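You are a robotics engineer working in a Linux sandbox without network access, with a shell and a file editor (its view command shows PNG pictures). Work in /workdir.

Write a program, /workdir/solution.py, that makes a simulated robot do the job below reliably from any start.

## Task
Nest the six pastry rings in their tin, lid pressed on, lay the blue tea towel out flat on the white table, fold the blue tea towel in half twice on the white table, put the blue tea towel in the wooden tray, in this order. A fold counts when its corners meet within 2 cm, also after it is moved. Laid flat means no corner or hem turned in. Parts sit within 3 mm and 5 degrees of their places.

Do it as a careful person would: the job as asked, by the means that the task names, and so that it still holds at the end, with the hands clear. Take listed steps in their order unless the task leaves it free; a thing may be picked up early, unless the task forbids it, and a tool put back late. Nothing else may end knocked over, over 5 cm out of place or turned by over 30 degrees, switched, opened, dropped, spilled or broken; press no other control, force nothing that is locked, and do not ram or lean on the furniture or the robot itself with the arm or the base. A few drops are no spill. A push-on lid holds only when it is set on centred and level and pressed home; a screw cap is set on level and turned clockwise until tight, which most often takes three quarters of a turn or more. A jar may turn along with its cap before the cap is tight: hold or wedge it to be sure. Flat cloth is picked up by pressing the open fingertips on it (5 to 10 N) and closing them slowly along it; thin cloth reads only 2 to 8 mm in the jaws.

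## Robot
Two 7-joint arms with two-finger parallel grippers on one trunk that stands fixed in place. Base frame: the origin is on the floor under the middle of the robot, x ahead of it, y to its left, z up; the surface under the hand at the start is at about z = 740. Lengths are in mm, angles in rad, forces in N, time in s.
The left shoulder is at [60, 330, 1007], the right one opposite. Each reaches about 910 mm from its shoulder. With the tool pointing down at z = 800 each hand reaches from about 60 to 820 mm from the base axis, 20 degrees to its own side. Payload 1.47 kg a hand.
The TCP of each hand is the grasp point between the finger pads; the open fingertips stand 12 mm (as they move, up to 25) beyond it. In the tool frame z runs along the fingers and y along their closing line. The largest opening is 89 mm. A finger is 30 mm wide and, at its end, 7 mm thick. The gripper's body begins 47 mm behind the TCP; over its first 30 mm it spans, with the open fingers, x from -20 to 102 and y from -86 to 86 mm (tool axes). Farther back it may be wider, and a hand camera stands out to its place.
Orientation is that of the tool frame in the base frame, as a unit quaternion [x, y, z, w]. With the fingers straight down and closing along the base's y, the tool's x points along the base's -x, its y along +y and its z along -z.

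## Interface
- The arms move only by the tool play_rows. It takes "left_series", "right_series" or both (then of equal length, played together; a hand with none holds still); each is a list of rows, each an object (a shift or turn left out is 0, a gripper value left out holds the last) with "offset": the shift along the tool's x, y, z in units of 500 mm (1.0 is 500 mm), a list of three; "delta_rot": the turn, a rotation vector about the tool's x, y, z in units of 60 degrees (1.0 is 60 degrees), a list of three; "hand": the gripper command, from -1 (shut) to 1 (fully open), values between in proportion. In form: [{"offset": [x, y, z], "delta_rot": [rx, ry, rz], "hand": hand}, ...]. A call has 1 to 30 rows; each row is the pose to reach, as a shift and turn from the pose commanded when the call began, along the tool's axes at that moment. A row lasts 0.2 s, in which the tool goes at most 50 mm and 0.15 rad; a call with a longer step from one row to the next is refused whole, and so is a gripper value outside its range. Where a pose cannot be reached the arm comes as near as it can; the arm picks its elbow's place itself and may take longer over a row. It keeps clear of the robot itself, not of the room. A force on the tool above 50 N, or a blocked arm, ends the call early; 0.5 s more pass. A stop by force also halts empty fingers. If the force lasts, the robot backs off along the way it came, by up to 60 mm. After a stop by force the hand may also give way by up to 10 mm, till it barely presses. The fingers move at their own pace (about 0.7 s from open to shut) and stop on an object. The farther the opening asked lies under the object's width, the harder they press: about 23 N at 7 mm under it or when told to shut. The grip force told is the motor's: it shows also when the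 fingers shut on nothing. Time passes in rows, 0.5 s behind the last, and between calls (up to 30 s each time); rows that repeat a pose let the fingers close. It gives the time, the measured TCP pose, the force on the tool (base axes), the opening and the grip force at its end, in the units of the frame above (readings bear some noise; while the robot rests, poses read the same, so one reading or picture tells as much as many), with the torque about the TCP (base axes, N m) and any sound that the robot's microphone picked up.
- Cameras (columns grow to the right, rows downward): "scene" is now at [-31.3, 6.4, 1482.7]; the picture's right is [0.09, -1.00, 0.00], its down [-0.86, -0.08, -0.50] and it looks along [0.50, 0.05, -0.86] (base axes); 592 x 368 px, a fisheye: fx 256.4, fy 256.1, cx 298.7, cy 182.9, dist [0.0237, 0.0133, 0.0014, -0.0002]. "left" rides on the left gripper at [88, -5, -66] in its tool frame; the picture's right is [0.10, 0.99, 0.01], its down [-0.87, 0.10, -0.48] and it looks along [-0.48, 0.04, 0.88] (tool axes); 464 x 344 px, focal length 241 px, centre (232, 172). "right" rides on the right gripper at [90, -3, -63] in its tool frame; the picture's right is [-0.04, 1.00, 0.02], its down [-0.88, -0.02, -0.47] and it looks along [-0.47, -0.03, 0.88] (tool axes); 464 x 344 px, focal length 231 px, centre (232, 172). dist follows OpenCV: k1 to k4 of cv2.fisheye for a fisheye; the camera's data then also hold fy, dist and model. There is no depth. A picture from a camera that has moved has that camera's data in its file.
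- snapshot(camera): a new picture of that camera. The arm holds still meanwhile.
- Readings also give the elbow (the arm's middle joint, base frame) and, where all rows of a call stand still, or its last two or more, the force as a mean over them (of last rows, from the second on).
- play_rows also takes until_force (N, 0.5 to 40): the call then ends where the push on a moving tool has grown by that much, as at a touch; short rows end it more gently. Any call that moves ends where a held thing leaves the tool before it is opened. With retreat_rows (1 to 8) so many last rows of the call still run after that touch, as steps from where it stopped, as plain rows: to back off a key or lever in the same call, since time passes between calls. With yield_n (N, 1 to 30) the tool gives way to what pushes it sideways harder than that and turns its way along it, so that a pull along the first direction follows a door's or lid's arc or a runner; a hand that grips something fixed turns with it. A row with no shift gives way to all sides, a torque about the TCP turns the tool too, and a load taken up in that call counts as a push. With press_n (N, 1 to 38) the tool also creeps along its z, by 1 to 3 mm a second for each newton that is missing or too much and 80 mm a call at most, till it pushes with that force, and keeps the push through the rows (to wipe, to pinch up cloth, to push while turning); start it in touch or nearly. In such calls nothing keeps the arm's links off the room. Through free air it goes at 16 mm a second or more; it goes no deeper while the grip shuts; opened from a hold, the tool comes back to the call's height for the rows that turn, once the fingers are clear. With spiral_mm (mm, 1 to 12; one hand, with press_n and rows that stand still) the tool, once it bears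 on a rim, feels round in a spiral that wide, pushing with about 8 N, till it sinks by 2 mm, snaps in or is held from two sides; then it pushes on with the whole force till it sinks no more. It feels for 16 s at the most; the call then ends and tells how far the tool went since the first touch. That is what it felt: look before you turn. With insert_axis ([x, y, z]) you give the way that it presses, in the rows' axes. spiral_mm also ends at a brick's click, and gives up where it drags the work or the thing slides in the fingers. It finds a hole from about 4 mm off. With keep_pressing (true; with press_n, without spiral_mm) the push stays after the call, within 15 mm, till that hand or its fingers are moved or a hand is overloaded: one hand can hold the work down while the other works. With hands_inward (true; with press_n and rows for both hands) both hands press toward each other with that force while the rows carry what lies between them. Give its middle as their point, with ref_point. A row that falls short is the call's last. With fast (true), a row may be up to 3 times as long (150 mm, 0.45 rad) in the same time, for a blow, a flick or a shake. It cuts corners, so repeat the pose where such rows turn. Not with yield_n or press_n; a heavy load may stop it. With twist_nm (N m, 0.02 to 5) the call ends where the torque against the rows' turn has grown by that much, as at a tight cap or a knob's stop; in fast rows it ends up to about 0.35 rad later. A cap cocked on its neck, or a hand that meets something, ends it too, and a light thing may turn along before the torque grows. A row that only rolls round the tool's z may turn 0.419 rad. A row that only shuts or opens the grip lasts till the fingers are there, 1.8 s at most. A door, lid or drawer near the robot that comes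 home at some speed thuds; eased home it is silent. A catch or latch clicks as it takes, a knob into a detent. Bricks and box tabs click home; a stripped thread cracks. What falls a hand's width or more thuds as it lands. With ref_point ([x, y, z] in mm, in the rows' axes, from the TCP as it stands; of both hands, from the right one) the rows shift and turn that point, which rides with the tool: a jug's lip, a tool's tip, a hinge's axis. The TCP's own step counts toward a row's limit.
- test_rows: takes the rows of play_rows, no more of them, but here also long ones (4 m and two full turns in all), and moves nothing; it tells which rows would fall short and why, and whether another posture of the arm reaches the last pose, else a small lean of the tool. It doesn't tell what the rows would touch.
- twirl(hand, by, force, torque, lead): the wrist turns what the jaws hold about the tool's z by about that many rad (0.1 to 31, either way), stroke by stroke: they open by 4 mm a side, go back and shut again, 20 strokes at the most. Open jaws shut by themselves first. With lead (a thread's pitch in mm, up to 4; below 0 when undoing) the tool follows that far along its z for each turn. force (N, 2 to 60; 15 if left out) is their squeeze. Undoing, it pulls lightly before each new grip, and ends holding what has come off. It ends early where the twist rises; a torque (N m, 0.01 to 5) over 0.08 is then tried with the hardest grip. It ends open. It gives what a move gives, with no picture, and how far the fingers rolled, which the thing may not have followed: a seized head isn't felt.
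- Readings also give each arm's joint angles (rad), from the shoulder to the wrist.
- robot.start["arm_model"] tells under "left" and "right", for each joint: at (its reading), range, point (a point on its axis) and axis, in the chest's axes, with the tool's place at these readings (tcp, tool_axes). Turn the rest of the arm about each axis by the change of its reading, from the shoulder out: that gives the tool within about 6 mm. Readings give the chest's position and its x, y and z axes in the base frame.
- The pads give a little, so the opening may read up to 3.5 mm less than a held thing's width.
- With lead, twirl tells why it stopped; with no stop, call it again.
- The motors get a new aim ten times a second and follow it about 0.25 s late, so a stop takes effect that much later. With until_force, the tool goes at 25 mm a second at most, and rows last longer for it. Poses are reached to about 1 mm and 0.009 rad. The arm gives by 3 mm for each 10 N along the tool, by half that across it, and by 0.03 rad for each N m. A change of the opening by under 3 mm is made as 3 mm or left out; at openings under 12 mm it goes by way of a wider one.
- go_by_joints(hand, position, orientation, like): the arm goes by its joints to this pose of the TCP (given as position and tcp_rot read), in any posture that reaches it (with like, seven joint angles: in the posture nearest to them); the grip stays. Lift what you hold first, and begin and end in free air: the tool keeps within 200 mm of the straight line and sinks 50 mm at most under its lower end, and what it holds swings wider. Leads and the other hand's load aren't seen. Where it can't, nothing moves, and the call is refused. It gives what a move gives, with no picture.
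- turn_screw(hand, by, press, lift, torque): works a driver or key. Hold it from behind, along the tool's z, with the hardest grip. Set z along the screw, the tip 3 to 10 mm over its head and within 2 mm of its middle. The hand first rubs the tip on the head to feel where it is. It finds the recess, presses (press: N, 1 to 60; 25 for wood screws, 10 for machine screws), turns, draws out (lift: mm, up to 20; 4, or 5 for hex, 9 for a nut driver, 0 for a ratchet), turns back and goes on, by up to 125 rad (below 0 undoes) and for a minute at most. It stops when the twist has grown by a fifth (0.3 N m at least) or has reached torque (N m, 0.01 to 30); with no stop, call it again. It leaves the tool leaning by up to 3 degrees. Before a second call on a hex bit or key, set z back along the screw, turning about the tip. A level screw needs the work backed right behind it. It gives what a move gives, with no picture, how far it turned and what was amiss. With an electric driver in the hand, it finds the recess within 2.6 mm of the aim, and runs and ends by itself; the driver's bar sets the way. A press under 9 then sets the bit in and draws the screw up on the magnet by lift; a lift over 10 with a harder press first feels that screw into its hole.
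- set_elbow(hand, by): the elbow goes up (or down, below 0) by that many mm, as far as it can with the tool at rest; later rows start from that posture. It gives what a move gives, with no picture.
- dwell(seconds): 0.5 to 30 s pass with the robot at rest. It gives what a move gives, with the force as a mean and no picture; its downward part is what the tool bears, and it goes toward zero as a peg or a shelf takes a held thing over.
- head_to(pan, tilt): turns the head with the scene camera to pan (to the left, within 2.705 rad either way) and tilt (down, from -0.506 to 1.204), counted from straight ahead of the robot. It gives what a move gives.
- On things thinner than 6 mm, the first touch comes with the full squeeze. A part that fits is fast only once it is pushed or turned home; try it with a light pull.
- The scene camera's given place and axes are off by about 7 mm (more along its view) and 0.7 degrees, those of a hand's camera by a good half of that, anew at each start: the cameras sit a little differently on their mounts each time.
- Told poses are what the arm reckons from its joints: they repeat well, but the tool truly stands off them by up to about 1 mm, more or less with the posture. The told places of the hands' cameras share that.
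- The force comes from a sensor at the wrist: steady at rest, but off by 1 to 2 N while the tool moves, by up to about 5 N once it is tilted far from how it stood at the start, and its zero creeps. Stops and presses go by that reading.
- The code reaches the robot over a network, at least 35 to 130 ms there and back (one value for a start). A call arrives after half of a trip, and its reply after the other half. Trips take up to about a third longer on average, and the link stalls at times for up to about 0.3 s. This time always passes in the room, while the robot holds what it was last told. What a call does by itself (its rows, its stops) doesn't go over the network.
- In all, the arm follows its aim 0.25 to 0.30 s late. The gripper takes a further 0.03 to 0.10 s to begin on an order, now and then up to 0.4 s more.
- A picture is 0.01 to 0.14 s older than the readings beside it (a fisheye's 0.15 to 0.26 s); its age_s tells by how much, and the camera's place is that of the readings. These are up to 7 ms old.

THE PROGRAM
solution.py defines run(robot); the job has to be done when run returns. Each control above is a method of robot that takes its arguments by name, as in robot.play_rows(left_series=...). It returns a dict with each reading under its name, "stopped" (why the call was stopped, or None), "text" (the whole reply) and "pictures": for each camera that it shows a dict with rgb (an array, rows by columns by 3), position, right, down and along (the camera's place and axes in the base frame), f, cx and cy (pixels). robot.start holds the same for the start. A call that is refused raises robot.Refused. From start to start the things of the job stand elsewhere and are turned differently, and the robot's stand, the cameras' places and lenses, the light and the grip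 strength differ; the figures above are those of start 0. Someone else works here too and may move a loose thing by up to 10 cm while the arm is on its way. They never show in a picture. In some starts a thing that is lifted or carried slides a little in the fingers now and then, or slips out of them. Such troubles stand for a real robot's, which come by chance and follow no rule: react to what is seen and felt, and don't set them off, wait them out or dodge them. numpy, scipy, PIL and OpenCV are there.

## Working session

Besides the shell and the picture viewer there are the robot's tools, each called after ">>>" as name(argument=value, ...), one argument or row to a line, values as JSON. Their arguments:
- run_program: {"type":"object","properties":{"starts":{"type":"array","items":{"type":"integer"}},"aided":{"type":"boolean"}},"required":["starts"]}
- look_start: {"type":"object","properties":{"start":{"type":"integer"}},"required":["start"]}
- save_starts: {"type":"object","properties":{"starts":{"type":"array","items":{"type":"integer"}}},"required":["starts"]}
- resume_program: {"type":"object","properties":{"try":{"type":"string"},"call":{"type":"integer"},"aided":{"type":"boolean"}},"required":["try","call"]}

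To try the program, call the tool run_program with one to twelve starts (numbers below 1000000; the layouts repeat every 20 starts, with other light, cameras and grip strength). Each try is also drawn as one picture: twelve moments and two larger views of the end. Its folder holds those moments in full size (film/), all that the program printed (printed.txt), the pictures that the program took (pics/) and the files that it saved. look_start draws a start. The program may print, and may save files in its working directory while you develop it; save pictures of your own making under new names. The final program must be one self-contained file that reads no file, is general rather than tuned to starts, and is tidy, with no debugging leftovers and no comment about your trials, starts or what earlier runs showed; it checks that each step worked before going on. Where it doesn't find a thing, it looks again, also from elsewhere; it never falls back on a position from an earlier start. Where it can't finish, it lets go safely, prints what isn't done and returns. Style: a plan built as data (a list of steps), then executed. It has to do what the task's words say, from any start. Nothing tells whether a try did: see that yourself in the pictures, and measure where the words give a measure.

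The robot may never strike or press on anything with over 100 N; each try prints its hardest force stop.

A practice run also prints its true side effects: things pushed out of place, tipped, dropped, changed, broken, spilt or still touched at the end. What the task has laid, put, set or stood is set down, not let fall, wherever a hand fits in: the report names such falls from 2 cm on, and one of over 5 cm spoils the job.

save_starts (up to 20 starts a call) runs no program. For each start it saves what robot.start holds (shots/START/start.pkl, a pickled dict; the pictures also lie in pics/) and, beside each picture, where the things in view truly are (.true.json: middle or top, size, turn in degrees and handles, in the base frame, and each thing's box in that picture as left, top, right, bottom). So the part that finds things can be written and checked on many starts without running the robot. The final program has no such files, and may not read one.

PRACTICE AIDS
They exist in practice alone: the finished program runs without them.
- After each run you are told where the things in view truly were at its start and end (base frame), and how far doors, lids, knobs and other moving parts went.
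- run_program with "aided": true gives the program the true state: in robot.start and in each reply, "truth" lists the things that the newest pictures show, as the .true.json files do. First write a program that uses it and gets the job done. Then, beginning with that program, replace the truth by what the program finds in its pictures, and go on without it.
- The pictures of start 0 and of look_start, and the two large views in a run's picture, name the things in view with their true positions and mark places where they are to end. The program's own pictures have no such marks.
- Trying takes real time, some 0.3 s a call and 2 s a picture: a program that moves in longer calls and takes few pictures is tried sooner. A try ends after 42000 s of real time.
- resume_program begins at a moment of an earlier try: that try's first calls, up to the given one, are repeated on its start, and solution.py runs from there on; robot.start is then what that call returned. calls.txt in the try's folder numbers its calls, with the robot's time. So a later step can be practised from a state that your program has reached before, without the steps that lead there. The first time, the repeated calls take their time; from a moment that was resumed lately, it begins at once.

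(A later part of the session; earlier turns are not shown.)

>>> run_program(
  starts=[150,153,158,159,160,164,167,169,171,174,175,181],
  aided=true,
)

```text
start 150: the program ran to its end; ended at 897 s after 502 calls; force stops 0; side effects: none; picture: runs/111_start150/film.png
truly, at the start (base frame, mm): smallest pastry ring middle [294.0, -119.0, 763.0], turned -157.0 degrees; very small pastry ring middle [364.0, -86.0, 763.0], turned 152.0 degrees; small pastry ring middle [524.0, 116.0, 763.0], turned -133.0 degrees; medium pastry ring middle [355.0, -296.0, 763.0], turned -104.0 degrees; large pastry ring middle [273.0, -365.0, 763.0], turned -139.0 degrees; largest pastry ring middle [357.0, -389.0, 763.0], turned -74.0 degrees; tin lid middle [416.0, 15.0, 762.0], turned 115.0 degrees; blue tea towel middle [555.0, -281.0, 770.0], its own corners [[648.0, -175.0, 748.0], [645.0, -254.0, 776.0], [447.0, -386.0, 751.0], [611.0, -255.0, 786.0]], 19% lying open; white table top [651.0, 106.0, 748.0], turned -97.0 degrees; linen tray top [411.0, -588.0, 754.0], turned -100.0 degrees; wooden tray middle [411.0, -588.0, 763.0], turned -100.0 degrees; ring tin middle [551.0, 29.0, 767.0], turned -68.0 degrees; green t-shirt middle [564.0, 298.0, 776.0], its own corners (two of the hem, then the upper outer ends) [[608.0, 234.0, 749.0], [525.0, 282.0, 749.0], [635.0, 349.0, 749.0], [613.0, 309.0, 784.0]], the middle of its top edge [604.0, 319.0, 777.0], 22% lying open
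truly, at the end (base frame, mm): tin lid middle [555.0, 28.0, 792.0], turned 115.0 degrees; blue tea towel middle [415.0, -584.0, 760.0], its own corners [[323.0, -497.0, 754.0], [308.0, -499.0, 758.0], [308.0, -491.0, 754.0], [320.0, -498.0, 755.0]], 25% lying open; white table top [651.0, 106.0, 748.0], turned -97.0 degrees; linen tray top [416.0, -584.0, 754.0], turned -100.0 degrees; wooden tray middle [416.0, -584.0, 763.0], turned -100.0 degrees
nest the largest ring: the fingers met something beside a part
nest the medium ring: a part did not arrive in the grip
Done.

start 153: the program ran to its end; ended at 715 s after 392 calls; force stops 0; side effects: none; picture: runs/111_start153/film.png
truly, at the start (base frame, mm): smallest pastry ring middle [314.0, -232.0, 763.0], turned 34.0 degrees; very small pastry ring middle [536.0, 55.0, 763.0], turned -136.0 degrees; small pastry ring middle [412.0, 131.0, 763.0], turned -135.0 degrees; medium pastry ring middle [346.0, 217.0, 763.0], turned 81.0 degrees; large pastry ring middle [343.0, 24.0, 763.0], turned 12.0 degrees; largest pastry ring middle [420.0, 296.0, 763.0], turned -80.0 degrees; tin lid middle [353.0, -70.0, 762.0], turned 35.0 degrees; blue tea towel middle [574.0, -89.0, 776.0], its own corners [[648.0, -17.0, 749.0], [668.0, -96.0, 749.0], [456.0, -151.0, 749.0], [653.0, -42.0, 805.0]], 17% lying open; white table top [659.0, 296.0, 748.0], turned -94.0 degrees; linen tray top [459.0, -383.0, 754.0], turned -81.0 degrees; ring tin middle [565.0, 197.0, 767.0], turned -141.0 degrees; wooden tray middle [459.0, -383.0, 763.0], turned -81.0 degrees; green t-shirt middle [564.0, 484.0, 776.0], its own corners (two of the hem, then the upper outer ends) [[611.0, 422.0, 750.0],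 [526.0, 466.0, 749.0], [631.0, 538.0, 749.0], [612.0, 497.0, 784.0]], the middle of its top edge [602.0, 506.0, 777.0], 22% lying open
truly, at the end (base frame, mm): tin lid middle [566.0, 197.0, 792.0], turned 33.0 degrees; blue tea towel middle [465.0, -374.0, 757.0], its own corners [[341.0, -322.0, 766.0], [344.0, -313.0, 755.0], [344.0, -310.0, 756.0], [338.0, -319.0, 765.0]], 26% lying open; white table top [659.0, 296.0, 748.0], turned -94.0 degrees; linen tray top [465.0, -374.0, 754.0], turned -81.0 degrees; wooden tray middle [465.0, -374.0, 763.0], turned -81.0 degrees; green t-shirt middle [564.0, 484.0, 776.0], its own corners (two of the hem, then the upper outer ends) [[611.0, 422.0, 750.0], [526.0, 466.0, 749.0], [631.0, 538.0, 749.0], [612.0, 497.0, 784.0]], the middle of its top edge [602.0, 506.0, 777.0], 22% lying open
press the lid on: a part did not go into its place
Done.

start 158: the program ran to its end; ended at 709 s after 385 calls; force stops 0; side effects: none; picture: runs/111_start158/film.png
truly, at the start (base frame, mm): smallest pastry ring middle [310.0, -44.0, 756.0], turned -99.0 degrees; very small pastry ring middle [329.0, 131.0, 756.0], turned 17.0 degrees; small pastry ring middle [437.0, 147.0, 756.0], turned 47.0 degrees; medium pastry ring middle [330.0, -189.0, 756.0], turned 147.0 degrees; large pastry ring middle [439.0, 352.0, 756.0], turned 87.0 degrees; largest pastry ring middle [398.0, -156.0, 756.0], turned -87.0 degrees; tin lid middle [359.0, 225.0, 755.0], turned -43.0 degrees; blue tea towel middle [511.0, 3.0, 766.0], its own corners [[584.0, 110.0, 742.0], [604.0, 17.0, 742.0], [400.0, -78.0, 742.0], [583.0, 41.0, 774.0]], 18% lying open; white table top [577.0, 394.0, 741.0], turned -85.0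 degrees; linen tray top [497.0, -326.0, 747.0], turned -84.0 degrees; ring tin middle [480.0, 278.0, 760.0], turned -102.0 degrees; wooden tray middle [497.0, -326.0, 756.0], turned -84.0 degrees; green t-shirt middle [452.0, 563.0, 770.0], its own corners (two of the hem, then the upper outer ends) [[508.0, 510.0, 743.0], [417.0, 539.0, 742.0], [510.0, 628.0, 742.0], [497.0, 584.0, 778.0]], the middle of its top edge [486.0, 591.0, 770.0], 22% lying open
truly, at the end (base frame, mm): tin lid middle [482.0, 279.0, 785.0], turned -43.0 degrees; blue tea towel middle [506.0, -324.0, 752.0], its own corners [[390.0, -257.0, 760.0], [388.0, -259.0, 748.0], [393.0, -251.0, 748.0], [386.0, -258.0, 759.0]], 26% lying open; white table top [577.0, 394.0, 741.0], turned -85.0 degrees; linen tray top [505.0, -321.0, 747.0], turned -83.0 degrees; green t-shirt middle [452.0, 563.0, 770.0], its own corners (two of the hem, then the upper outer ends) [[508.0, 510.0, 743.0], [417.0, 539.0, 742.0], [510.0, 628.0, 742.0], [497.0, 584.0, 778.0]], the middle of its top edge [486.0, 591.0, 770.0], 22% lying open; wooden tray middle [505.0, -321.0, 756.0], turned -83.0 degrees; ring tin middle [482.0, 279.0, 760.0], turned -102.0 degrees
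Done.

start 159: the program ran to its end; ended at 806 s after 435 calls; force stops 0; side effects: none; picture: runs/111_start159/film.png
truly, at the start (base frame, mm): smallest pastry ring middle [445.0, 167.0, 763.0], turned -77.0 degrees; very small pastry ring middle [397.0, 118.0, 763.0], turned -77.0 degrees; small pastry ring middle [331.0, 95.0, 763.0], turned 8.0 degrees; medium pastry ring middle [474.0, 14.0, 763.0], turned -108.0 degrees; large pastry ring middle [579.0, -223.0, 763.0], turned 108.0 degrees; largest pastry ring middle [376.0, -129.0, 763.0], turned 160.0 degrees; tin lid middle [444.0, 252.0, 762.0], turned -68.0 degrees; blue tea towel middle [544.0, -111.0, 773.0], its own corners [[624.0, -8.0, 749.0], [639.0, -102.0, 749.0], [429.0, -186.0, 749.0], [619.0, -77.0, 781.0]], 18% lying open; white table top [632.0, 275.0, 748.0], turned -88.0 degrees; linen tray top [485.0, -420.0, 754.0], turned -92.0 degrees; ring tin middle [526.0, 174.0, 767.0], turned -73.0 degrees; wooden tray middle [485.0, -420.0, 763.0], turned -92.0 degrees; green t-shirt middle [516.0, 452.0, 777.0], its own corners (two of the hem, then the upper outer ends) [[570.0, 396.0, 750.0], [480.0, 430.0, 749.0], [578.0, 513.0, 749.0], [563.0, 470.0, 785.0]], the middle of its top edge [552.0, 478.0, 777.0], 22% lying open
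truly, at the end (base frame, mm): tin lid middle [584.0, 252.0, 792.0], turned -68.0 degrees; blue tea towel middle [494.0, -413.0, 758.0], its own corners [[379.0, -341.0, 763.0], [390.0, -330.0, 755.0], [391.0, -327.0, 756.0], [377.0, -337.0, 761.0]], 26% lying open; linen tray top [491.0, -416.0, 754.0], turned -91.0 degrees; green t-shirt middle [516.0, 452.0, 777.0], its own corners (two of the hem, then the upper outer ends) [[570.0, 396.0, 750.0], [480.0, 430.0, 749.0], [578.0, 513.0, 749.0], [563.0, 470.0, 785.0]], the middle of its top edge [552.0, 478.0, 777.0], 22% lying open; wooden tray middle [491.0, -416.0, 763.0], turned -91.0 degrees
nest the large ring: the tin was no longer in its place
nest the large ring: a part did not arrive in the grip
Done.

start 160: the program ran to its end; ended at 748 s after 395 calls; force stops 0; side effects: none; picture: runs/111_start160/film.png
truly, at the start (base frame, mm): smallest pastry ring middle [458.0, 148.0, 759.0], turned -138.0 degrees; very small pastry ring middle [397.0, -103.0, 759.0], turned -126.0 degrees; small pastry ring middle [386.0, 46.0, 759.0], turned -3.0 degrees; medium pastry ring middle [412.0, 328.0, 759.0], turned 118.0 degrees; large pastry ring middle [631.0, 111.0, 759.0], turned 9.0 degrees; largest pastry ring middle [502.0, -196.0, 759.0], turned -89.0 degrees; tin lid middle [428.0, 243.0, 758.0], turned -159.0 degrees; blue tea towel middle [645.0, -49.0, 768.0], its own corners [[736.0, 48.0, 745.0], [753.0, -44.0, 745.0], [528.0, -127.0, 745.0], [679.0, -43.0, 784.0]], 19% lying open; white table top [662.0, 359.0, 744.0], turned -84.0 degrees; linen tray top [658.0, -350.0, 750.0], turned -75.0 degrees; ring tin middle [581.0, 253.0, 763.0], turned -68.0 degrees
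truly, at the end (base frame, mm): tin lid middle [586.0, 253.0, 788.0], turned -159.0 degrees; blue tea towel middle [661.0, -338.0, 756.0], its own corners [[531.0, -304.0, 763.0], [532.0, -301.0, 751.0], [534.0, -297.0, 752.0], [529.0, -302.0, 760.0]], 25% lying open; white table top [662.0, 359.0, 744.0], turned -84.0 degrees; linen tray top [658.0, -341.0, 750.0], turned -75.0 degrees; green t-shirt middle [535.0, 528.0, 772.0], its own corners (two of the hem, then the upper outer ends) [[592.0, 475.0, 745.0], [501.0, 503.0, 745.0], [592.0, 593.0, 745.0], [580.0, 549.0, 780.0]], the middle of its top edge [569.0, 556.0, 773.0], 22% lying open
Done.

start 164: the program ran to its end; ended at 802 s after 438 calls; force stops 0; side effects: none; picture: runs/111_start164/film.png
truly, at the start (base frame, mm): smallest pastry ring middle [433.0, 131.0, 763.0], turned 57.0 degrees; very small pastry ring middle [453.0, 231.0, 763.0], turned -110.0 degrees; small pastry ring middle [384.0, -211.0, 763.0], turned -138.0 degrees; medium pastry ring middle [517.0, 230.0, 763.0], turned -77.0 degrees; large pastry ring middle [420.0, 67.0, 763.0], turned 156.0 degrees; largest pastry ring middle [406.0, 329.0, 763.0], turned -69.0 degrees; tin lid middle [409.0, -110.0, 762.0], turned -90.0 degrees; blue tea towel middle [626.0, -13.0, 773.0], its own corners [[722.0, 89.0, 765.0], [734.0, 17.0, 749.0], [530.0, -90.0, 749.0], [664.0, -1.0, 792.0]], 18% lying open; white table top [688.0, 357.0, 748.0], turned -90.0 degrees; linen tray top [621.0, -318.0, 754.0], turned -83.0 degrees; ring tin middle [588.0, 267.0, 767.0], turned -73.0 degrees; green t-shirt middle [579.0, 538.0, 777.0], its own corners (two of the hem, then the upper outer ends) [[630.0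, 480.0, 750.0], [542.0, 517.0, 749.0], [643.0, 597.0, 749.0], [626.0, 554.0, 785.0]], the middle of its top edge [616.0, 563.0, 777.0], 22% lying open; wooden tray middle [621.0, -318.0, 763.0], turned -83.0 degrees
truly, at the end (base frame, mm): tin lid middle [593.0, 265.0, 792.0], turned -94.0 degrees; blue tea towel middle [622.0, -308.0, 758.0], its own corners [[502.0, -247.0, 769.0], [503.0, -242.0, 757.0], [505.0, -236.0, 762.0], [507.0, -241.0, 769.0]], 26% lying open; white table top [688.0, 357.0, 748.0], turned -90.0 degrees; linen tray top [623.0, -307.0, 754.0], turned -82.0 degrees; green t-shirt middle [579.0, 538.0, 777.0], its own corners (two of the hem, then the upper outer ends) [[630.0, 480.0, 750.0], [542.0, 517.0, 749.0], [643.0, 597.0, 749.0], [626.0, 554.0, 785.0]], the middle of its top edge [616.0, 563.0, 777.0], 22% lying open
press the lid on: a part did not arrive in the grip
press the lid on: a part was not in the grip
press the lid on: a part did not go into its place
Done.

start 167: the program ran to its end; ended at 722 s after 407 calls; force stops 0; side effects: none; picture: runs/111_start167/film.png
truly, at the start (base frame, mm): smallest pastry ring middle [542.0, 335.0, 754.0], turned 7.0 degrees; very small pastry ring middle [401.0, 57.0, 754.0], turned 99.0 degrees; small pastry ring middle [461.0, 86.0, 754.0], turned -35.0 degrees; medium pastry ring middle [510.0, 115.0, 754.0], turned 61.0 degrees; large pastry ring middle [478.0, -6.0, 754.0], turned -131.0 degrees; largest pastry ring middle [453.0, 320.0, 754.0], turned -83.0 degrees; tin lid middle [454.0, -132.0, 753.0], turned 143.0 degrees; blue tea towel middle [638.0, -27.0, 763.0], its own corners [[717.0, 69.0, 740.0], [748.0, -14.0, 745.0],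 [527.0, -114.0, 740.0], [668.0, 11.0, 783.0]], 19% lying open; white table top [683.0, 363.0, 739.0], turned -86.0 degrees; linen tray top [563.0, -339.0, 745.0], turned -82.0 degrees; ring tin middle [591.0, 266.0, 758.0], turned -54.0 degrees; green t-shirt middle [561.0, 534.0, 767.0], its own corners (two of the hem, then the upper outer ends) [[616.0, 480.0, 741.0], [526.0, 511.0, 740.0], [620.0, 598.0, 740.0], [606.0, 554.0, 776.0]], the middle of its top edge [595.0, 562.0, 768.0], 22% lying open; wooden tray middle [563.0, -339.0, 754.0], turned -82.0 degrees
truly, at the end (base frame, mm): tin lid middle [592.0, 266.0, 783.0], turned 143.0 degrees; blue tea towel middle [568.0, -331.0, 749.0], its own corners [[444.0, -273.0, 756.0], [448.0, -268.0, 746.0], [452.0, -263.0, 746.0], [443.0, -271.0, 755.0]], 26% lying open; white table top [683.0, 363.0, 739.0], turned -86.0 degrees; linen tray top [565.0, -329.0, 745.0], turned -81.0 degrees; green t-shirt middle [561.0, 534.0, 767.0], its own corners (two of the hem, then the upper outer ends) [[616.0, 480.0, 741.0], [526.0, 511.0, 740.0], [620.0, 598.0, 740.0], [606.0, 554.0, 776.0]], the middle of its top edge [595.0, 562.0, 768.0], 22% lying open
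Done.

start 169: the program ran to its end; ended at 802 s after 478 calls; force stops 0; side effects: none; picture: runs/111_start169/film.png
truly, at the start (base frame, mm): smallest pastry ring middle [337.0, 9.0, 748.0], turned -108.0 degrees; very small pastry ring middle [308.0, -231.0, 748.0], turned -6.0 degrees; small pastry ring middle [524.0, 19.0, 748.0], turned -84.0 degrees; medium pastry ring middle [271.0, -142.0, 748.0], turned -9.0 degrees; large pastry ring middle [277.0, -283.0, 748.0], turned -93.0 degrees; largest pastry ring middle [338.0, 66.0, 748.0], turned -173.0 degrees; tin lid middle [361.0, 195.0, 747.0], turned 58.0 degrees; blue tea towel middle [527.0, -137.0, 761.0], its own corners [[640.0, -86.0, 735.0], [617.0, -177.0, 734.0], [383.0, -193.0, 734.0], [574.0, -164.0, 748.0]], 16% lying open; white table top [617.0, 237.0, 733.0], turned -95.0 degrees; linen tray top [482.0, -432.0, 739.0], turned -97.0 degrees; ring tin middle [498.0, 151.0, 752.0], turned -58.0 degrees; green t-shirt middle [523.0, 426.0, 761.0], its own corners (two of the hem, then the upper outer ends) [[570.0, 364.0, 735.0], [485.0, 408.0, 734.0], [591.0, 480.0, 734.0], [571.0, 439.0, 770.0]], the middle of its top edge [562.0, 448.0, 762.0], 22% lying open; wooden tray middle [482.0, -432.0, 748.0], turned -97.0 degrees
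truly, at the end (base frame, mm): tin lid middle [500.0, 151.0, 777.0], turned 58.0 degrees; blue tea towel middle [492.0, -430.0, 743.0], its own corners [[391.0, -336.0, 746.0], [392.0, -339.0, 741.0], [391.0, -340.0, 740.0], [395.0, -341.0, 752.0]], 26% lying open; white table top [617.0, 237.0, 733.0], turned -95.0 degrees; linen tray top [486.0, -433.0, 739.0], turned -97.0 degrees; wooden tray middle [486.0, -433.0, 748.0], turned -97.0 degrees; green t-shirt middle [523.0, 426.0, 761.0], its own corners (two of the hem, then the upper outer ends) [[570.0, 364.0, 735.0], [485.0, 408.0, 734.0], [591.0, 480.0, 734.0], [571.0, 439.0, 770.0]], the middle of its top edge [562.0, 448.0, 762.0], 22% lying open
nest the large ring: the tin was no longer in its place
nest the large ring: the tin was no longer in its place
nest the large ring: a part was not in the grip
press the lid on: the tin was no longer in its place
Done.

start 171: the program ran to its end; ended at 695 s after 375 calls; force stops 0; side effects: none; picture: runs/111_start171/film.png
truly, at the start (base frame, mm): smallest pastry ring middle [465.0, 265.0, 745.0], turned -40.0 degrees; very small pastry ring middle [307.0, 222.0, 745.0], turned -88.0 degrees; small pastry ring middle [463.0, 19.0, 745.0], turned -161.0 degrees; medium pastry ring middle [334.0, -43.0, 745.0], turned 29.0 degrees; large pastry ring middle [349.0, -108.0, 745.0], turned 42.0 degrees; largest pastry ring middle [367.0, -189.0, 745.0], turned -27.0 degrees; tin lid middle [405.0, 120.0, 744.0], turned 2.0 degrees; blue tea towel middle [547.0, -86.0, 751.0], its own corners [[629.0, 32.0, 732.0], [657.0, -62.0, 731.0], [446.0, -185.0, 731.0], [561.0, -93.0, 789.0]], 20% lying open; white table top [611.0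, 288.0, 730.0], turned -85.0 degrees; linen tray top [567.0, -378.0, 736.0], turned -78.0 degrees; wooden tray middle [567.0, -378.0, 745.0], turned -78.0 degrees; ring tin middle [513.0, 174.0, 749.0], turned -108.0 degrees; green t-shirt middle [487.0, 459.0, 759.0], its own corners (two of the hem, then the upper outer ends) [[544.0, 405.0, 732.0], [453.0, 435.0, 731.0], [546.0, 523.0, 731.0], [533.0, 479.0, 767.0]], the middle of its top edge [522.0, 487.0, 759.0], 22% lying open
truly, at the end (base frame, mm): tin lid middle [514.0, 174.0, 774.0], turned 3.0 degrees; blue tea towel middle [574.0, -373.0, 744.0], its own corners [[447.0, -333.0, 737.0], [454.0, -321.0, 744.0], [447.0, -322.0, 743.0], [447.0, -333.0, 739.0]], 24% lying open; white table top [611.0, 288.0, 730.0], turned -85.0 degrees; linen tray top [571.0, -379.0, 736.0], turned -78.0 degrees; green t-shirt middle [487.0, 459.0, 759.0], its own corners (two of the hem, then the upper outer ends) [[544.0, 405.0, 732.0], [453.0, 435.0, 731.0], [546.0, 523.0, 731.0], [533.0, 479.0, 767.0]], the middle of its top edge [522.0, 487.0, 759.0], 22% lying open
Done.

start 174: the program ran to its end; ended at 635 s after 486 calls; force stops 0; side effects: none; picture: runs/111_start174/film.png
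truly, at the start (base frame, mm): smallest pastry ring middle [430.0, -17.0, 757.0], turned 21.0 degrees; very small pastry ring middle [426.0, 190.0, 757.0], turned 86.0 degrees; small pastry ring middle [419.0, 109.0, 757.0], turned -160.0 degrees; medium pastry ring middle [407.0, -128.0, 757.0], turned -91.0 degrees; large pastry ring middle [412.0, -200.0, 757.0], turned -109.0 degrees; largest pastry ring middle [437.0, -292.0, 757.0], turned -92.0 degrees; tin lid middle [532.0, 16.0, 756.0], turned -105.0 degrees; blue tea towel middle [631.0, -141.0, 767.0], its own corners [[736.0, -59.0, 743.0], [730.0, -157.0, 748.0], [519.0, -228.0, 743.0], [692.0, -119.0, 793.0]], 18% lying open; white table top [675.0, 237.0, 742.0], turned -92.0 degrees; linen tray top [567.0, -457.0, 748.0], turned -87.0 degrees; ring tin middle [585.0, 148.0, 761.0], turned -60.0 degrees; green t-shirt middle [571.0, 420.0, 770.0], its own corners (two of the hem, then the upper outer ends) [[621.0, 361.0, 744.0], [533.0, 400.0, 743.0], [636.0, 477.0, 743.0], [618.0, 435.0, 779.0]], the middle of its top edge [608.0, 444.0, 771.0], 22% lying open; wooden tray middle [567.0, -457.0, 757.0], turned -87.0 degrees
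truly, at the end (base frame, mm): tin lid middle [587.0, 148.0, 787.0], turned -102.0 degrees; blue tea towel middle [631.0, -141.0, 767.0], its own corners [[736.0, -59.0, 743.0], [730.0, -157.0, 748.0], [519.0, -228.0, 743.0], [692.0, -119.0, 793.0]], 18% lying open; white table top [675.0, 237.0, 742.0], turned -92.0 degrees; linen tray top [567.0, -457.0, 748.0], turned -87.0 degrees; green t-shirt middle [571.0, 420.0, 770.0], its own corners (two of the hem, then the upper outer ends) [[621.0, 361.0, 744.0], [533.0, 400.0, 743.0], [636.0, 477.0, 743.0], [618.0, 435.0, 779.0]], the middle of its top edge [608.0, 444.0, 771.0], 22% lying open; ring tin middle [586.0, 148.0, 761.0], turned -60.0 degrees
nest the largest ring: a part did not arrive in the grip
press the lid on: a part was not in the grip
press the lid on: a part left the grip over the tin
press the lid on: a part was not found
press the lid on: a part was not found
press the lid on: a part was not found
press the lid on: a part was not found
press the lid on: a part was not found
Not done: press the lid on; lay the towel out flat; fold the towel in half; fold the towel in half again; put the towel in the tray; slide the tray back to its place

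start 175: the program ran to its end; ended at 748 s after 434 calls; force stops 0; side effects: none; picture: runs/111_start175/film.png
truly, at the start (base frame, mm): smallest pastry ring middle [318.0, -199.0, 749.0], turned -40.0 degrees; very small pastry ring middle [436.0, 339.0, 749.0], turned 92.0 degrees; small pastry ring middle [350.0, 280.0, 749.0], turned -139.0 degrees; medium pastry ring middle [350.0, -51.0, 749.0], turned -81.0 degrees; large pastry ring middle [351.0, 147.0, 749.0], turned -122.0 degrees; largest pastry ring middle [386.0, -219.0, 749.0], turned -85.0 degrees; tin lid middle [523.0, 127.0, 748.0], turned 103.0 degrees; blue tea towel middle [544.0, -58.0, 757.0], its own corners [[619.0, 41.0, 735.0], [642.0, -49.0, 736.0], [440.0, -174.0, 735.0], [608.0, -10.0, 790.0]], 19% lying open; white table top [558.0, 334.0, 734.0], turned -85.0 degrees; linen tray top [563.0, -342.0, 740.0], turned -70.0 degrees; ring tin middle [466.0, 236.0, 753.0], turned -56.0 degrees; green t-shirt middle [433.0, 504.0, 762.0], its own corners (two of the hem, then the upper outer ends) [[490.0, 451.0, 736.0], [399.0, 480.0, 735.0], [491.0, 568.0, 735.0], [478.0, 525.0, 770.0]], the middle of its top edge [467.0, 532.0, 763.0], 22% lying open; wooden tray middle [563.0, -342.0, 749.0], turned -70.0 degrees
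truly, at the end (base frame, mm): tin lid middle [467.0, 235.0, 778.0], turned 103.0 degrees; blue tea towel middle [568.0, -332.0, 744.0], its own corners [[434.0, -300.0, 751.0], [438.0, -297.0, 741.0], [439.0, -293.0, 745.0], [434.0, -298.0, 748.0]], 26% lying open; white table top [558.0, 334.0, 734.0], turned -85.0 degrees; linen tray top [565.0, -333.0, 740.0], turned -70.0 degrees; green t-shirt middle [433.0, 504.0, 762.0], its own corners (two of the hem, then the upper outer ends) [[490.0, 451.0, 736.0], [399.0, 480.0, 735.0], [491.0, 568.0, 735.0], [478.0, 525.0, 770.0]], the middle of its top edge [467.0, 532.0, 763.0], 22% lying open
nest the small ring: a part was not in the grip
nest the smallest ring: a part was not in the grip
Done.

start 181: the program ran to its end; ended at 732 s after 418 calls; force stops 0; side effects: none; picture: runs/111_start181/film.png
truly, at the start (base frame, mm): smallest pastry ring middle [216.0, -105.0, 764.0], turned 157.0 degrees; very small pastry ring middle [342.0, 108.0, 764.0], turned 133.0 degrees; small pastry ring middle [484.0, 111.0, 764.0], turned -119.0 degrees; medium pastry ring middle [306.0, -34.0, 764.0], turned 166.0 degrees; large pastry ring middle [354.0, 206.0, 764.0], turned -99.0 degrees; largest pastry ring middle [328.0, -202.0, 764.0], turned -94.0 degrees; tin lid middle [383.0, 297.0, 763.0], turned -33.0 degrees; blue tea towel middle [469.0, -25.0, 774.0], its own corners [[562.0, 70.0, 751.0], [576.0, -19.0, 750.0], [366.0, -115.0, 750.0], [527.0, 20.0, 792.0]], 18% lying open; white table top [580.0, 320.0, 749.0], turned -94.0 degrees; linen tray top [425.0, -375.0, 755.0], turned -96.0 degrees; green t-shirt middle [484.0, 508.0, 777.0], its own corners (two of the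 hem, then the upper outer ends) [[531.0, 447.0, 751.0], [446.0, 490.0, 750.0], [551.0, 562.0, 750.0], [532.0, 521.0, 786.0]], the middle of its top edge [522.0, 530.0, 778.0], 22% lying open; ring tin middle [486.0, 218.0, 768.0], turned -150.0 degrees; wooden tray middle [425.0, -375.0, 764.0], turned -96.0 degrees
truly, at the end (base frame, mm): tin lid middle [487.0, 220.0, 793.0], turned -33.0 degrees; blue tea towel middle [434.0, -370.0, 759.0], its own corners [[324.0, -287.0, 764.0], [330.0, -283.0, 756.0], [334.0, -277.0, 759.0], [326.0, -286.0, 763.0]], 26% lying open; white table top [580.0, 320.0, 749.0], turned -94.0 degrees; linen tray top [431.0, -370.0, 755.0], turned -95.0 degrees; green t-shirt middle [484.0, 508.0, 777.0], its own corners (two of the hem, then the upper outer ends) [[531.0, 447.0, 751.0], [446.0, 490.0, 750.0], [551.0, 562.0, 750.0], [532.0, 521.0, 786.0]], the middle of its top edge [522.0, 530.0, 778.0], 22% lying open; wooden tray middle [431.0, -370.0, 764.0], turned -95.0 degrees
nest the largest ring: a part left the grip over the tin
Done.
```

```bash
cd /workdir; python3 dev/t36.py runs/111_*; python3 dev/t37.py runs/111_*; cat src/60_tin.py
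```

```text
111_start150 113 call #482 gaps 11 13 16 grip 5.50, 4.80) [[-107, 69, 0], [-120, 65, 4], [-122, 73, 0], [-109, 67, 1]] ('[241, 150, 234, 157]', '7.0') top 24.0
111_start153 94 call #373 gaps 12 16 16 grip 5.10, 4.30) [[-116, 70, 12], [-111, 78, 1], [-111, 82, 2], [-118, 73, 11]] ('[234, 162, 233, 169]', '8.8') top 15.0
111_start158 90 call #366 gaps 14 20 14 grip 5.20, 4.40) [[-108, 77, 13], [-110, 74, 1], [-103, 82, 1], [-112, 76, 11]] ('[234, 166, 231, 172]', '7.6') top 22.0
111_start159 102 call #416 gaps 12 17 19 grip 5.30, 4.30) [[-114, 72, 9], [-104, 83, 1], [-102, 86, 2], [-116, 75, 7]] ('[236, 164, 232, 165]', '6.3') top 20.0
111_start160 90 call #376 gaps 10 14 12 grip 5.20, 4.10) [[-113, 70, 12], [-111, 74, 1], [-109, 77, 2], [-115, 73, 9]] ('[241, 158, 231, 154]', '7.4') top 26.0
111_start164 100 call #419 gaps 14 13 12 grip 4.40, 4.40) [[-111, 75, 15], [-110, 79, 3], [-107, 85, 8], [-106, 80, 15]] ('[234, 163, 227, 164]', '5.3') top 18.0
111_start167 93 call #386 gaps 12 19 17 grip 6.10, 4.30) [[-112, 73, 12], [-107, 78, 1], [-103, 82, 1], [-113, 76, 10]] ('[234, 166, 232, 169]', '6.6') top 21.0
111_start169 123 call #459 gaps 15 20 12 grip 6.50, 4.30) [[-106, 84, 8], [-104, 81, 3], [-104, 80, 1], [-100, 81, 13]] ('[243, 154, 226, 151]', '4.0') top 28.0
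111_start171 90 call #355 gaps 14 19 14 grip 4.40, 4.40) [[-112, 72, 1], [-102, 80, 8], [-109, 82, 7], [-112, 71, 3]] ('[243, 141, 228, 156]', '7.3') top 29.0
111_start175 102 call #414 gaps 10 16 10 grip 5.90, 4.30) [[-111, 77, 11], [-107, 78, 1], [-104, 81, 5], [-111, 79, 7]] ('[233, 166, 232, 170]', '6.6') top 15.0
111_start181 101 call #398 gaps 11 12 14 grip 5.10, 4.40) [[-115, 72, 9], [-110, 77, 1], [-106, 83, 5], [-113, 74, 8]] ('[236, 167, 233, 175]', '10.0') top 23.0
111_150:98 #398 skew 3 z[0, 0, 0, 10] | f1 R(2,-6|1) L(-2,-7|1) | slid R(0,-7|1) L(-5,-8|1)#365 | grips 2.9 3.6 | f2 (0,0|2) (-2,0|0) (3,-8|5) (-7,-8|0) gap 11
111_153:85 #312 skew 3 z[1, 0, 0, 0] | f1 R(0,-1|1) L(0,1|2) | slid R(-2,0|1) L(0,1|3)#281 | grips 2.7 3.2 | f2 (0,0|3) (5,-3|2) (8,-3|12) (8,-6|11) gap 12
111_158:81 #299 skew 0 z[0, 4, 1, 0] | f1 R(0,3|3) L(5,7|2) | slid R(-4,3|5) L(3,7|4)#268 | grips 4.0 2.4 | f2 (0,0|1) (11,-7|0) (5,-5|13) (5,-8|11) gap 14
111_159:93 #352 skew 3 z[0, 0, 0, 0] | f1 R(0,-1|2) L(2,2|0) | slid R(-1,-1|1) L(1,2|2)#322 | grips 2.5 2.5 | f2 (0,0|2) (5,-2|2) (10,-4|9) (9,-7|8) gap 12
111_160:81 #315 skew 4 z[0, 0, 3, 0] | f1 R(0,2|1) L(2,1|3) | slid R(-1,2|2) L(-4,0|8)#286 | grips 2.8 2.4 | f2 (0,0|4) (6,-2|3) (6,-2|13) (4,-3|12) gap 10
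111_164:91 #357 skew -2 z[10, 1, 13, 1] | f1 R(1,4|2) L(-2,3|5) | slid R(-5,4|3) L(-3,5|2)#328 | grips 3.3 2.9 | f2 (0,0|9) (9,-4|3) (5,4|15) (4,2|15) gap 14
111_167:84 #324 skew -7 z[0, 2, 0, 0] | f1 R(-1,6|0) L(0,5|2) | slid R(-3,5|4) L(-1,5|2)#293 | grips 2.9 2.3 | f2 (0,0|1) (9,-5|1) (4,-4|12) (4,-7|11) gap 12
111_169:112 #395 skew 9 z[0, 0, 7, 0] | f1 R(-1,-4|2) L(1,-5|4) | slid R(-3,-4|1) L(-3,-6|6)#363 | grips 3.1 3.1 | f2 (0,0|1) (1,-3|0) (-1,6|12) (-5,-1|7) gap 15
111_171:79 #288 skew 22 z[0, 0, 0, 0] | f1 R(-1,-11|4) L(-4,-5|-1) | slid R(-1,-11|-1) L(-1,-5|-2)#258 | grips 2.9 2.9 | f2 (0,0|3) (-2,-2|1) (-8,10|7) (-12,3|6) gap 14
111_175:93 #354 skew -8 z[0, 9, 0, 0] | f1 R(6,7|10) L(0,5|1) | slid R(-3,6|12) L(-1,5|3)#324 | grips 3.1 2.3 | f2 (0,0|4) (6,-3|0) (2,-5|9) (2,-6|8) gap 10
111_181:90 #328 skew -4 z[1, 0, 0, 0] | f1 R(2,2|2) L(0,5|2) | slid R(1,1|4) L(-1,6|1)#296 | grips 4.1 2.7 | f2 (0,0|6) (9,-4|1) (6,-6|7) (11,-3|7) gap 11
# ---------------------------------------------------------------- the rings and the lid

GRIP_DEPTH = 9.0
CARRY = 45.0  # a carried part's lower edge, over the table
AHEAD = 50.0  # the TCP stands this far beyond a part that its camera looks at
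TIN_YAW = np.pi / 2
CENTRED = 1.6


class TinWork:
    """Nests the rings and closes the tin. The left hand does it; the right one hands over far parts."""

    def __init__(self, bench):
        self.bench, self.rig = bench, bench.rig
        self.tin = None
        self.handled = None  # the part that was last picked up
        self.hollow = np.zeros(2)  # the innermost ring's centre, from the tin's

    def grip_yaw(self, hand, part):
        """The yaw at which the fingers, and the camera's view, are freest of the part's neighbours."""
        half = grip_radius(part.radius)
        fingers = [(x, side * (half + y)) for x in (-15, 0, 15) for y in (2, 10, 22) for side in (1, -1)]
        yaws = np.array(yaw_choices(hand, part.centre, self.rig.aim[hand][3], np.pi / 12))
        room = self.bench.room([Frame(part.centre, yaw).place(fingers + [(-half - 30, 0)]) for yaw in yaws], part)
        room = np.minimum(room, 12)
        return yaws[np.argmax(room.min(axis=1) + room.mean(axis=1) - np.abs(yaws - self.rig.aim[hand][3]))]

    def inspect(self, part):
        """Look at a part from close by: the part as it is now, and the hand that stands over it."""
        bench = self.bench
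        for _ in range(3):
            hand = hand_for(part)
            yaw = TIN_YAW if part.radius == TIN_RADIUS else self.grip_yaw(hand, part)
            bench.park(OTHER[hand])
            bench.travel({hand: reaching(hand, part.centre + 0.7 * AHEAD * heading(yaw), bench.z + 90, yaw)}, opening=OPEN)
            expected = part
            seen = spot_parts(self.rig.look(hand), Grid.around(expected.centre, 150, 0.7), bench.z)
            part = min(seen, key=lambda other: distance(other.centre, expected.centre), default=None)
            bench.parts = distinct(seen + [old for old in bench.parts if distance(old.centre, expected.centre) > 55])
            if part is None or distance(part.centre, expected.centre) > 40:
                break
            if distance(part.centre, expected.centre) < 8 and part.radius == expected.radius and part in bench.parts:
                return part, hand
        return None, None

    def locate(self, radius):
        """The part with this radius, and the hand over it; the table is searched again if it has gone."""
        bench = self.bench
        for depths in (None, *SWEEPS):
            if depths:
                bench.park(*HANDS)
                views = bench.sweep(depths)
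                bench.note(views)
                missing = all(part.radius != radius or part.score < 0.8 for part in bench.parts)
                if missing and self.handled and self.handled.radius == radius:
                    self.stand_up(self.handled, views["left"] + views["right"])
            tried = []
            for _ in range(4):
                likely = [part for part in bench.parts if abs(part.radius - radius) < 5
                          and (part.radius == LID_RADIUS) == (radius == LID_RADIUS)
                          and all(distance(part.centre, place) > 15 for place in tried)]
                if likely:
                    best = max(likely, key=lambda part: part.score - 0.15 * abs(part.radius - radius))
                    tried.append(best.centre)
                    part, hand = self.inspect(best)
                    if part and part.radius == radius:
                        return part, hand
        raise Stuck("a part was not found")

    def holding(self, hand, radius):
        return -4.5 < self.rig.opening(hand) - 2 * grip_radius(radius) < 2.5

    def grip_pose(self, radius, xy, lift, yaw):
        """The pose that holds a part with its lower edge this far over the table."""
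        top = KNOB_TOP if radius == LID_RADIUS else RING_HEIGHT
        return tips_at(xy, self.bench.z + lift + top - GRIP_DEPTH, yaw, opening=2 * grip_radius(radius))

    def pick(self, hand, part, grip, gap=13.0):
        rig, width, self.handled = self.rig, 2 * grip_radius(part.radius), part
        rig.go(hand, shifted(grip, z=60), shifted(grip, z=GRIP_DEPTH + 16), step=25, opening=width + gap)
        if not rig.go(hand, grip, step=5, until_force=6):
            raise Stuck("the fingers met something beside a part")
        rig.grip([hand], width - 8)
        if not self.holding(hand, part.radius):
            rig.grip([hand], width + 13)
        rig.go(hand, shifted(grip, z=CARRY), step=20)
        if not self.holding(hand, part.radius):
            raise Stuck("a part was not in the grip")

    def carry(self, hand, part, xy, yaw):
        """Carry a part low over the table, round the cloths and away from the edge."""
        bench, start, goal = self.bench, self.rig.aim[hand], self.grip_pose(part.radius, xy, CARRY, yaw)
        bends = Grid.around((start + goal) / 2, 180, 30).xy.reshape(-1, 2)
        ways = np.concatenate([np.linspace(start[:2], bends, 15), np.linspace(bends, goal[:2], 15)])
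        gaps = bench.grid.sample(ndimage.distance_transform_edt(~bench.cloth) * bench.grid.cell, ways)
        crowded = np.maximum(part.radius + 25 - np.minimum(gaps, bench.table.local(ways)[..., 0]), 0).sum(axis=0)
        bend = (start + goal) / 2
        bend[:2] = bends[np.argmin(crowded + np.linalg.norm(np.diff(ways, axis=0), axis=-1).sum(axis=0))]
        arrived = self.rig.go(hand, bend, goal, step=30, hold=1)
        part.centre = self.rig.position(hand)[:2]
        if not (arrived and self.holding(hand, part.radius)):
            raise Stuck("a part did not arrive in the grip")

    def set_down(self, hand, part):
        self.carry(hand, part, self.bench.bare_spot(part.centre), SIDE[hand] * np.pi / 2)
        self.land(hand, part)

    def land(self, hand, part):
        self.rig.shift([hand], z=-CARRY - 1, step=4, until_force=3)
        self.rig.grip([hand], 2 * grip_radius(part.radius) + 13)
        self.rig.shift([hand], z=60)

    def stand_up(self, ring, views):
        """If a ring lies on its side near where it was lost, take it with leaning fingers and swing it upright."""
        bench = self.bench
        for half, cell in ((160, 2.5), (8, 1.0)):
            places = Grid.around(ring.centre, half, cell).xy.reshape(-1, 2)
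            free = (bench.room(places) > ring.radius - 5) & (bench.table.local(places)[:, 0] > 5)
            ring, axis = find_toppled(views, places[free], bench.z, ring.radius)
        if ring.score < 0.22:
            return
        hand, width = hand_for(ring), 2 * ring.radius
        yaw = min(yaw_choices(hand, ring.centre, axis),
                  key=lambda yaw: abs(distance(ring.centre - 100 * heading(yaw), SHOULDER[hand]) - 430))
        grip = tips_at(ring.centre - 2 * heading(yaw), bench.z + max(ring.radius - 8, 8), yaw, 0.38 * heading(yaw), width)
        bench.park(OTHER[hand])
        bench.travel({hand: shifted(grip, z=70)}, opening=OPEN)
        self.pick(hand, ring, grip, 24)
        ring.centre, yaw = bench.bare_spot(ring.centre), SIDE[hand] * np.pi / 2
        bench.travel({hand: tips_at(ring.centre, bench.z + CARRY + 13, yaw, -heading(yaw), width)}, step=25)
        self.land(hand, ring)
        bench.parts.append(ring)

    def fetch(self, radius):
        """Bring a part over the tin in the left hand."""
        self.tin = self.tin or self.locate(TIN_RADIUS)[0]
        part, hand = self.locate(radius)
        self.pick(hand, part, self.grip_pose(radius, part.centre, 0, self.rig.aim[hand][3]))
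        if hand == "right":
            self.set_down(hand, part)
            return self.fetch(radius)
        self.carry(hand, part, self.tin.centre + AHEAD * heading(TIN_YAW), TIN_YAW)
        centre, score = trace_tin(self.rig.look(hand), self.tin.centre, self.bench.z, 4.0)
        if score < 0.33:
            self.set_down(hand, part)
            raise Stuck("the tin was no longer in its place")
        self.tin.centre = centre
        return part

    def lower_into_tin(self, part, entry, seat, lift, slack):
        """Let a part in at one place and down to another; if it jams, put it back on the table."""
        rig = self.rig
        over, inside, down = (self.grip_pose(part.radius, xy, height, TIN_YAW) for xy, height in
                              ((entry, TIN_HEIGHT + 5), (entry, max(lift, RING_HEIGHT - 2)), (seat, lift)))
        rig.go("left", shifted(over, z=3), step=25)
        rig.follow("left", 0.0)
        rig.go("left", over, inside, down, step=3, until_force=4)
        if not self.holding("left", part.radius):
            raise Stuck("a part left the grip over the tin")
        if rig.position("left")[2] > down[2] + slack:
            rig.go("left", shifted(over, z=3), step=20)
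            self.set_down("left", part)
            raise Stuck("a part did not go into its place")
        self.bench.parts.remove(part)

    def look_at_tin(self):
        place = self.tin.centre + AHEAD * heading(TIN_YAW)
        self.rig.go("left", shifted(self.rig.aim["left"], z=20), pose(place, self.bench.z + 95, TIN_YAW), step=30, hold=1)
        return self.rig.look("left")

    def measure_nested(self, radius):
        """Whether this ring is the innermost one on the tin's floor; notes where it stands."""
        view = self.look_at_tin()
        self.tin.centre, _ = trace_tin(view, self.tin.centre, self.bench.z, 5.0)
        traces = {size: trace_nested(view, self.tin.centre, size, self.bench.z + TIN_FLOOR)
                  for size in RING_RADII if 0 <= size - radius < 5}
        centre, score = traces[radius]
        nested = score >= max(0.17, *(other for _, other in traces.values()))
        if nested:
            self.hollow = centre - self.tin.centre
        return nested

    def centre_ring(self, radius, overshoot):
        """Dip a corner of the shut fingers into the innermost ring and push it to the middle."""
        tilt, depth, ahead = 0.75, 3.0, heading(TIN_YAW)
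        section = Frame(np.zeros(2), TIN_YAW).place(rectangle((2 * depth, 2 * FINGER_THICKNESS)))
        push = -unit(self.hollow)
        reach = overshoot + min(np.sqrt((corner @ push) ** 2 + (radius - WALL) ** 2 - corner @ corner) - corner @ push
                                for corner in section)

        def corner_at(offset, z):
            middle = self.tin.centre + offset + FINGER_WIDTH / 2 * np.cos(tilt) * -ahead
            top = self.bench.z + TIN_FLOOR + RING_HEIGHT
            return tips_at(middle, top + z + FINGER_WIDTH / 2 * np.sin(tilt), TIN_YAW, -tilt * ahead)

        self.rig.go("left", corner_at(self.hollow, 25), corner_at(self.hollow, 8), opening=0)
        self.rig.follow("left", 0.0)
        self.rig.go("left", corner_at(self.hollow, -depth), corner_at(reach * push, -depth), step=2, until_force=4)
        self.rig.go("left", corner_at((reach - 1) * push, 25), step=15)

    def nest(self, radius):
        if self.tin is None:
            self.tin, _ = self.locate(TIN_RADIUS)
            nested = self.measure_nested(radius)
        else:
            nested = False
        if not nested:
            ring = self.fetch(radius)
            entry = self.tin.centre + self.hollow
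            seat = entry - self.hollow * min(1.0, 1.0 / (np.linalg.norm(self.hollow) + 1e-9))
            fits = np.hypot(radius + 6 + FINGER_THICKNESS, FINGER_WIDTH / 2) < TIN_RADIUS - WALL
            tips = 1.0 + (TIN_FLOOR + RING_HEIGHT if fits else TIN_HEIGHT)
            self.lower_into_tin(ring, entry, seat, tips + GRIP_DEPTH - RING_HEIGHT, 8.0)
            self.rig.grip(["left"], 2 * radius + 5)
        for overshoot in (0.6, 1.1, 1.6, 1.0):
            if not self.measure_nested(radius):
                raise Stuck("the ring does not stand in the tin")
            if np.linalg.norm(self.hollow) < CENTRED:
                return
            self.centre_ring(radius, overshoot)
        raise Stuck("the ring stays off centre")

    def close(self):
        rig, lid = self.rig, self.fetch(LID_RADIUS)
        self.lower_into_tin(lid, self.tin.centre, self.tin.centre, LID_SEAT, 4.0)
        for force in (14, 22, 30, 38, 38):
            rig.shift(["left"], hold=7, press_n=force)
            if "snap" in rig.now["text"]:
                break
        else:
            rig.shift(["left"], z=20, step=10)
            self.bench.parts.append(lid)
            self.set_down("left", lid)
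            raise Stuck("the lid did not snap on")
        self.bench.tin = self.tin
        rig.grip(["left"], 45)
        rig.shift(["left"], z=60)

    def let_go(self):
        """Set down what a hand still holds, and forget where the tin stood."""
        self.tin = None
        for hand in HANDS:
            if self.rig.now[f"{hand}_grasp_force"] > 5 and self.rig.opening(hand) > 10:
                self.rig.shift([hand], z=40)
                self.set_down(hand, Part(self.rig.position(hand)[:2], self.rig.opening(hand) / 2, 0.0))


def hand_for(part):
    near = distance(part.centre, SHOULDER["left"]) < EASY_REACH or part.centre[1] > 0
    return "left" if near or part.radius == TIN_RADIUS else "right"


def grip_radius(radius):
    return KNOB_RADIUS if radius == LID_RADIUS else radius
```

```bash
cd /workdir && n=$(grep -n "STEP press the lid" runs/111_start174/log.txt | sed -n 2p | cut -d: -f1); sed -n "$n,+60p" runs/111_start174/log.txt | cut -c1-210 | grep -v "^chest\|^head\|^right hand\|^left hand"
```

```text
STEP press the lid on call 167 min 5
  #168 play 6  t=266 real 1.4    ('l', [585.0, 183.0, 856.7], [-0.2, 0.3, 0.1], 88.8)
  #169 snap 46 left
< inspect (., Part([585.3, 147.3] r34 1.67)) -> (Part([585.3, 147.1] r34 1.74), left) 
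  #170 play 6  t=268 real 1.4    ('l', [531.2, 49.0, 856.4], [-0.1, -0.1, 0.0], 88.8)
  #171 snap 47 left
< inspect (., Part([531.6, 14.5] r37 1.67)) -> (None, None) 
  #172 play 4  t=270 real 1.1    ('l', [470.4, 106.3, 856.1], [0.2, -0.2, -0.1], 88.8)
  #173 snap 48 left
< inspect (., Part([470.6, 70.9] r37 1.31)) -> (Part([469.5, 71.3] r37 1.67), left) 
  #174 play 4  t=272 real 1.3    ('l', [469.1, 71.2, 810.7], [0.1, 0.0, 0.0], 34.6)
  #175 play 5 {'until_force': 6} t=273 real 1.2    ('l', [469.8, 71.1, 785.7], [0.1, 0.3, 0.3], 34.6)
  #176 play 1  t=275 real 1.4    ('l', [469.8, 71.1, 785.7], [0.2, 0.1, 0.4], 21.4)
  #177 play 3  t=276 real 1.2    ('l', [469.8, 71.2, 831.0], [0.4, 0.1, -0.4], 21.4)
< pick (., left, Part([469.5, 71.3] r37 1.67), [469.5, 71.3, 786.3, 1.6, 0.0, 0.0]) -> None 
  #178 play 7  t=279 real 3.8    ('l', [585.0, 197.7, 831.0], [-0.1, 0.2, -0.2], 19.1)
  #179 snap 49 left
< fetch (., 37.00) -> Part([585.0, 197.7] r37 1.67) (Part([585.1, 147.8] r34 1.74), [-0.2, 0.4])TRUE tin [585. 148.] smalles[0 1 0]/0 very sm[0 3 0]/0 small p[0 1 0]/0 medium [0 2 0]/0 large p[1 1 0]/0 largest[
  #180 play 2  t=280 real 2.4    ('l', [585.4, 148.9, 830.8], [0.6, 0.4, -0.4], 19.1)
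  #181 play 6 {'until_force': 4} t=281 real 3.1 stopped in row 5 (left hand): the force on the tool changed by as much as was asked; the commanded pose n   ('l', [585.7, 146.7, 826.8], [0.0, 0.0, 1.9], 13.9)
STUCK a part left the grip over the tin
STEP press the lid on call 181 min 6
  #182 play 3  t=282 real 1.6    ('l', [583.7, 183.4, 853.3], [0.0, 0.5, 0.0], 88.8)
  #183 snap 50 left
< inspect (., Part([585.1, 147.8] r34 1.74)) -> (None, None) 
  #184 play 14  t=286 real 2.4    ('l', [248.1, 479.3, 1077.8], [0.2, 0.2, -0.1], 88.8) ('r', [250.0, -480.2, 1079.6], [0.6, 0.0, 0.8], 88.8)
  #185 set_ 0 {'hand': 'left', 'by': 200} t=287 real 0.6  REACH elbow: [-37.9, 175.1, 1242.1]
right_position: [249.9, -480.2, 1079.7]
right_tcp_rot: [0.707, 0.707, 0.003, 0.002]
right_contact_force: [0.3, 0.0, 0.8]
right_wrist_tor  ('l', [248.3, 479.2, 1077.8], [0.0, 0.2, -0.1], 88.8)
  #186 play 13  t=290 real 2.4    ('l', [426.8, 326.5, 943.1], [0.3, 0.4, 0.1], 88.8) ('r', [413.3, -23.2, 944.1], [0.8, -0.4, 0.7], 88.8)
  #187 snap 51 left
  #188 snap 52 right
  #189 play 5  t=292 real 1.4    ('l', [421.5, 176.8, 943.6], [-0.2, 0.3, 0.2], 88.8) ('r', [408.7, -173.3, 940.6], [0.2, -0.2, 0.4], 88.8)
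  #190 snap 53 left
  #191 snap 54 right
  #192 play 5  t=294 real 1.2    ('l', [416.9, 27.2, 943.6], [-0.1, 0.3, -0.4], 88.8) ('r', [403.6, -322.8, 939.9], [0.1, -0.2, 0.4], 88.8)
  #193 snap 55 left
  #194 snap 56 right
  #195 play 5  t=296 real 1.2    ('l', [564.7, 22.1, 942.3], [0.0, 0.1, -0.4], 88.8) ('r', [553.6, -327.9, 941.7], [0.5, -0.4, 0.3], 88.8)
  #196 snap 57 left
  #197 snap 58 right
  #198 play 5  t=298 real 1.3    ('l', [569.7, 172.1, 942.0], [0.0, 0.4, 0.2], 88.8) ('r', [559.1, -178.2, 941.9], [0.4, -0.1, 0.2], 88.8)
  #199 snap 59 left
  #200 snap 60 right
  #201 play 5  t=300 real 1.1    ('l', [574.7, 322.3, 941.8], [0.1, 0.4, -0.3], 88.8) ('r', [563.7, -27.5, 942.0], [-0.1, -0.3, 0.6], 88.8)
  #202 snap 61 left
  #203 snap 62 right
< note (., {left:(., ., ., ., ., .), right:(., ., ., ., ., .)}) -> None (742.34, Frame([324.0, 0.0] -2.0), Frame([567.0, -454.3] 2.7), (Part([607.2, 160.0] r37 0.71)))
  #204 play 15  t=307 real 4.8    ('l', [247.9, 479.8, 1078.4], [0.0, 0.1, -0.4], 88.8) ('r', [249.5, -480.1, 1077.3], [0.3, -0.2, 0.7], 88.8)
  #205 set_ 0 {'hand': 'left', 'by': 200} t=308 real 0.7  REACH elbow: [-12.0, 156.0, 1236.9]
right_position: [249.8, -480.0, 1077.4]
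right_tcp_rot: [0.707, 0.707, 0.003, 0.002]
right_contact_force: [0.3, -0.1, 0.6]
right_wrist_to  ('l', [248.2, 479.8, 1078.1], [0.0, 0.1, 0.1], 88.8)
  #206 play 13  t=312 real 2.4    ('l', [506.9, 324.1, 943.1], [-0.3, 0.1, 0.0], 88.8) ('r', [494.0, -25.6, 944.2], [0.3, -0.5, 0.7], 88.8)
  #207 snap 63 left
  #208 snap 64 right
```

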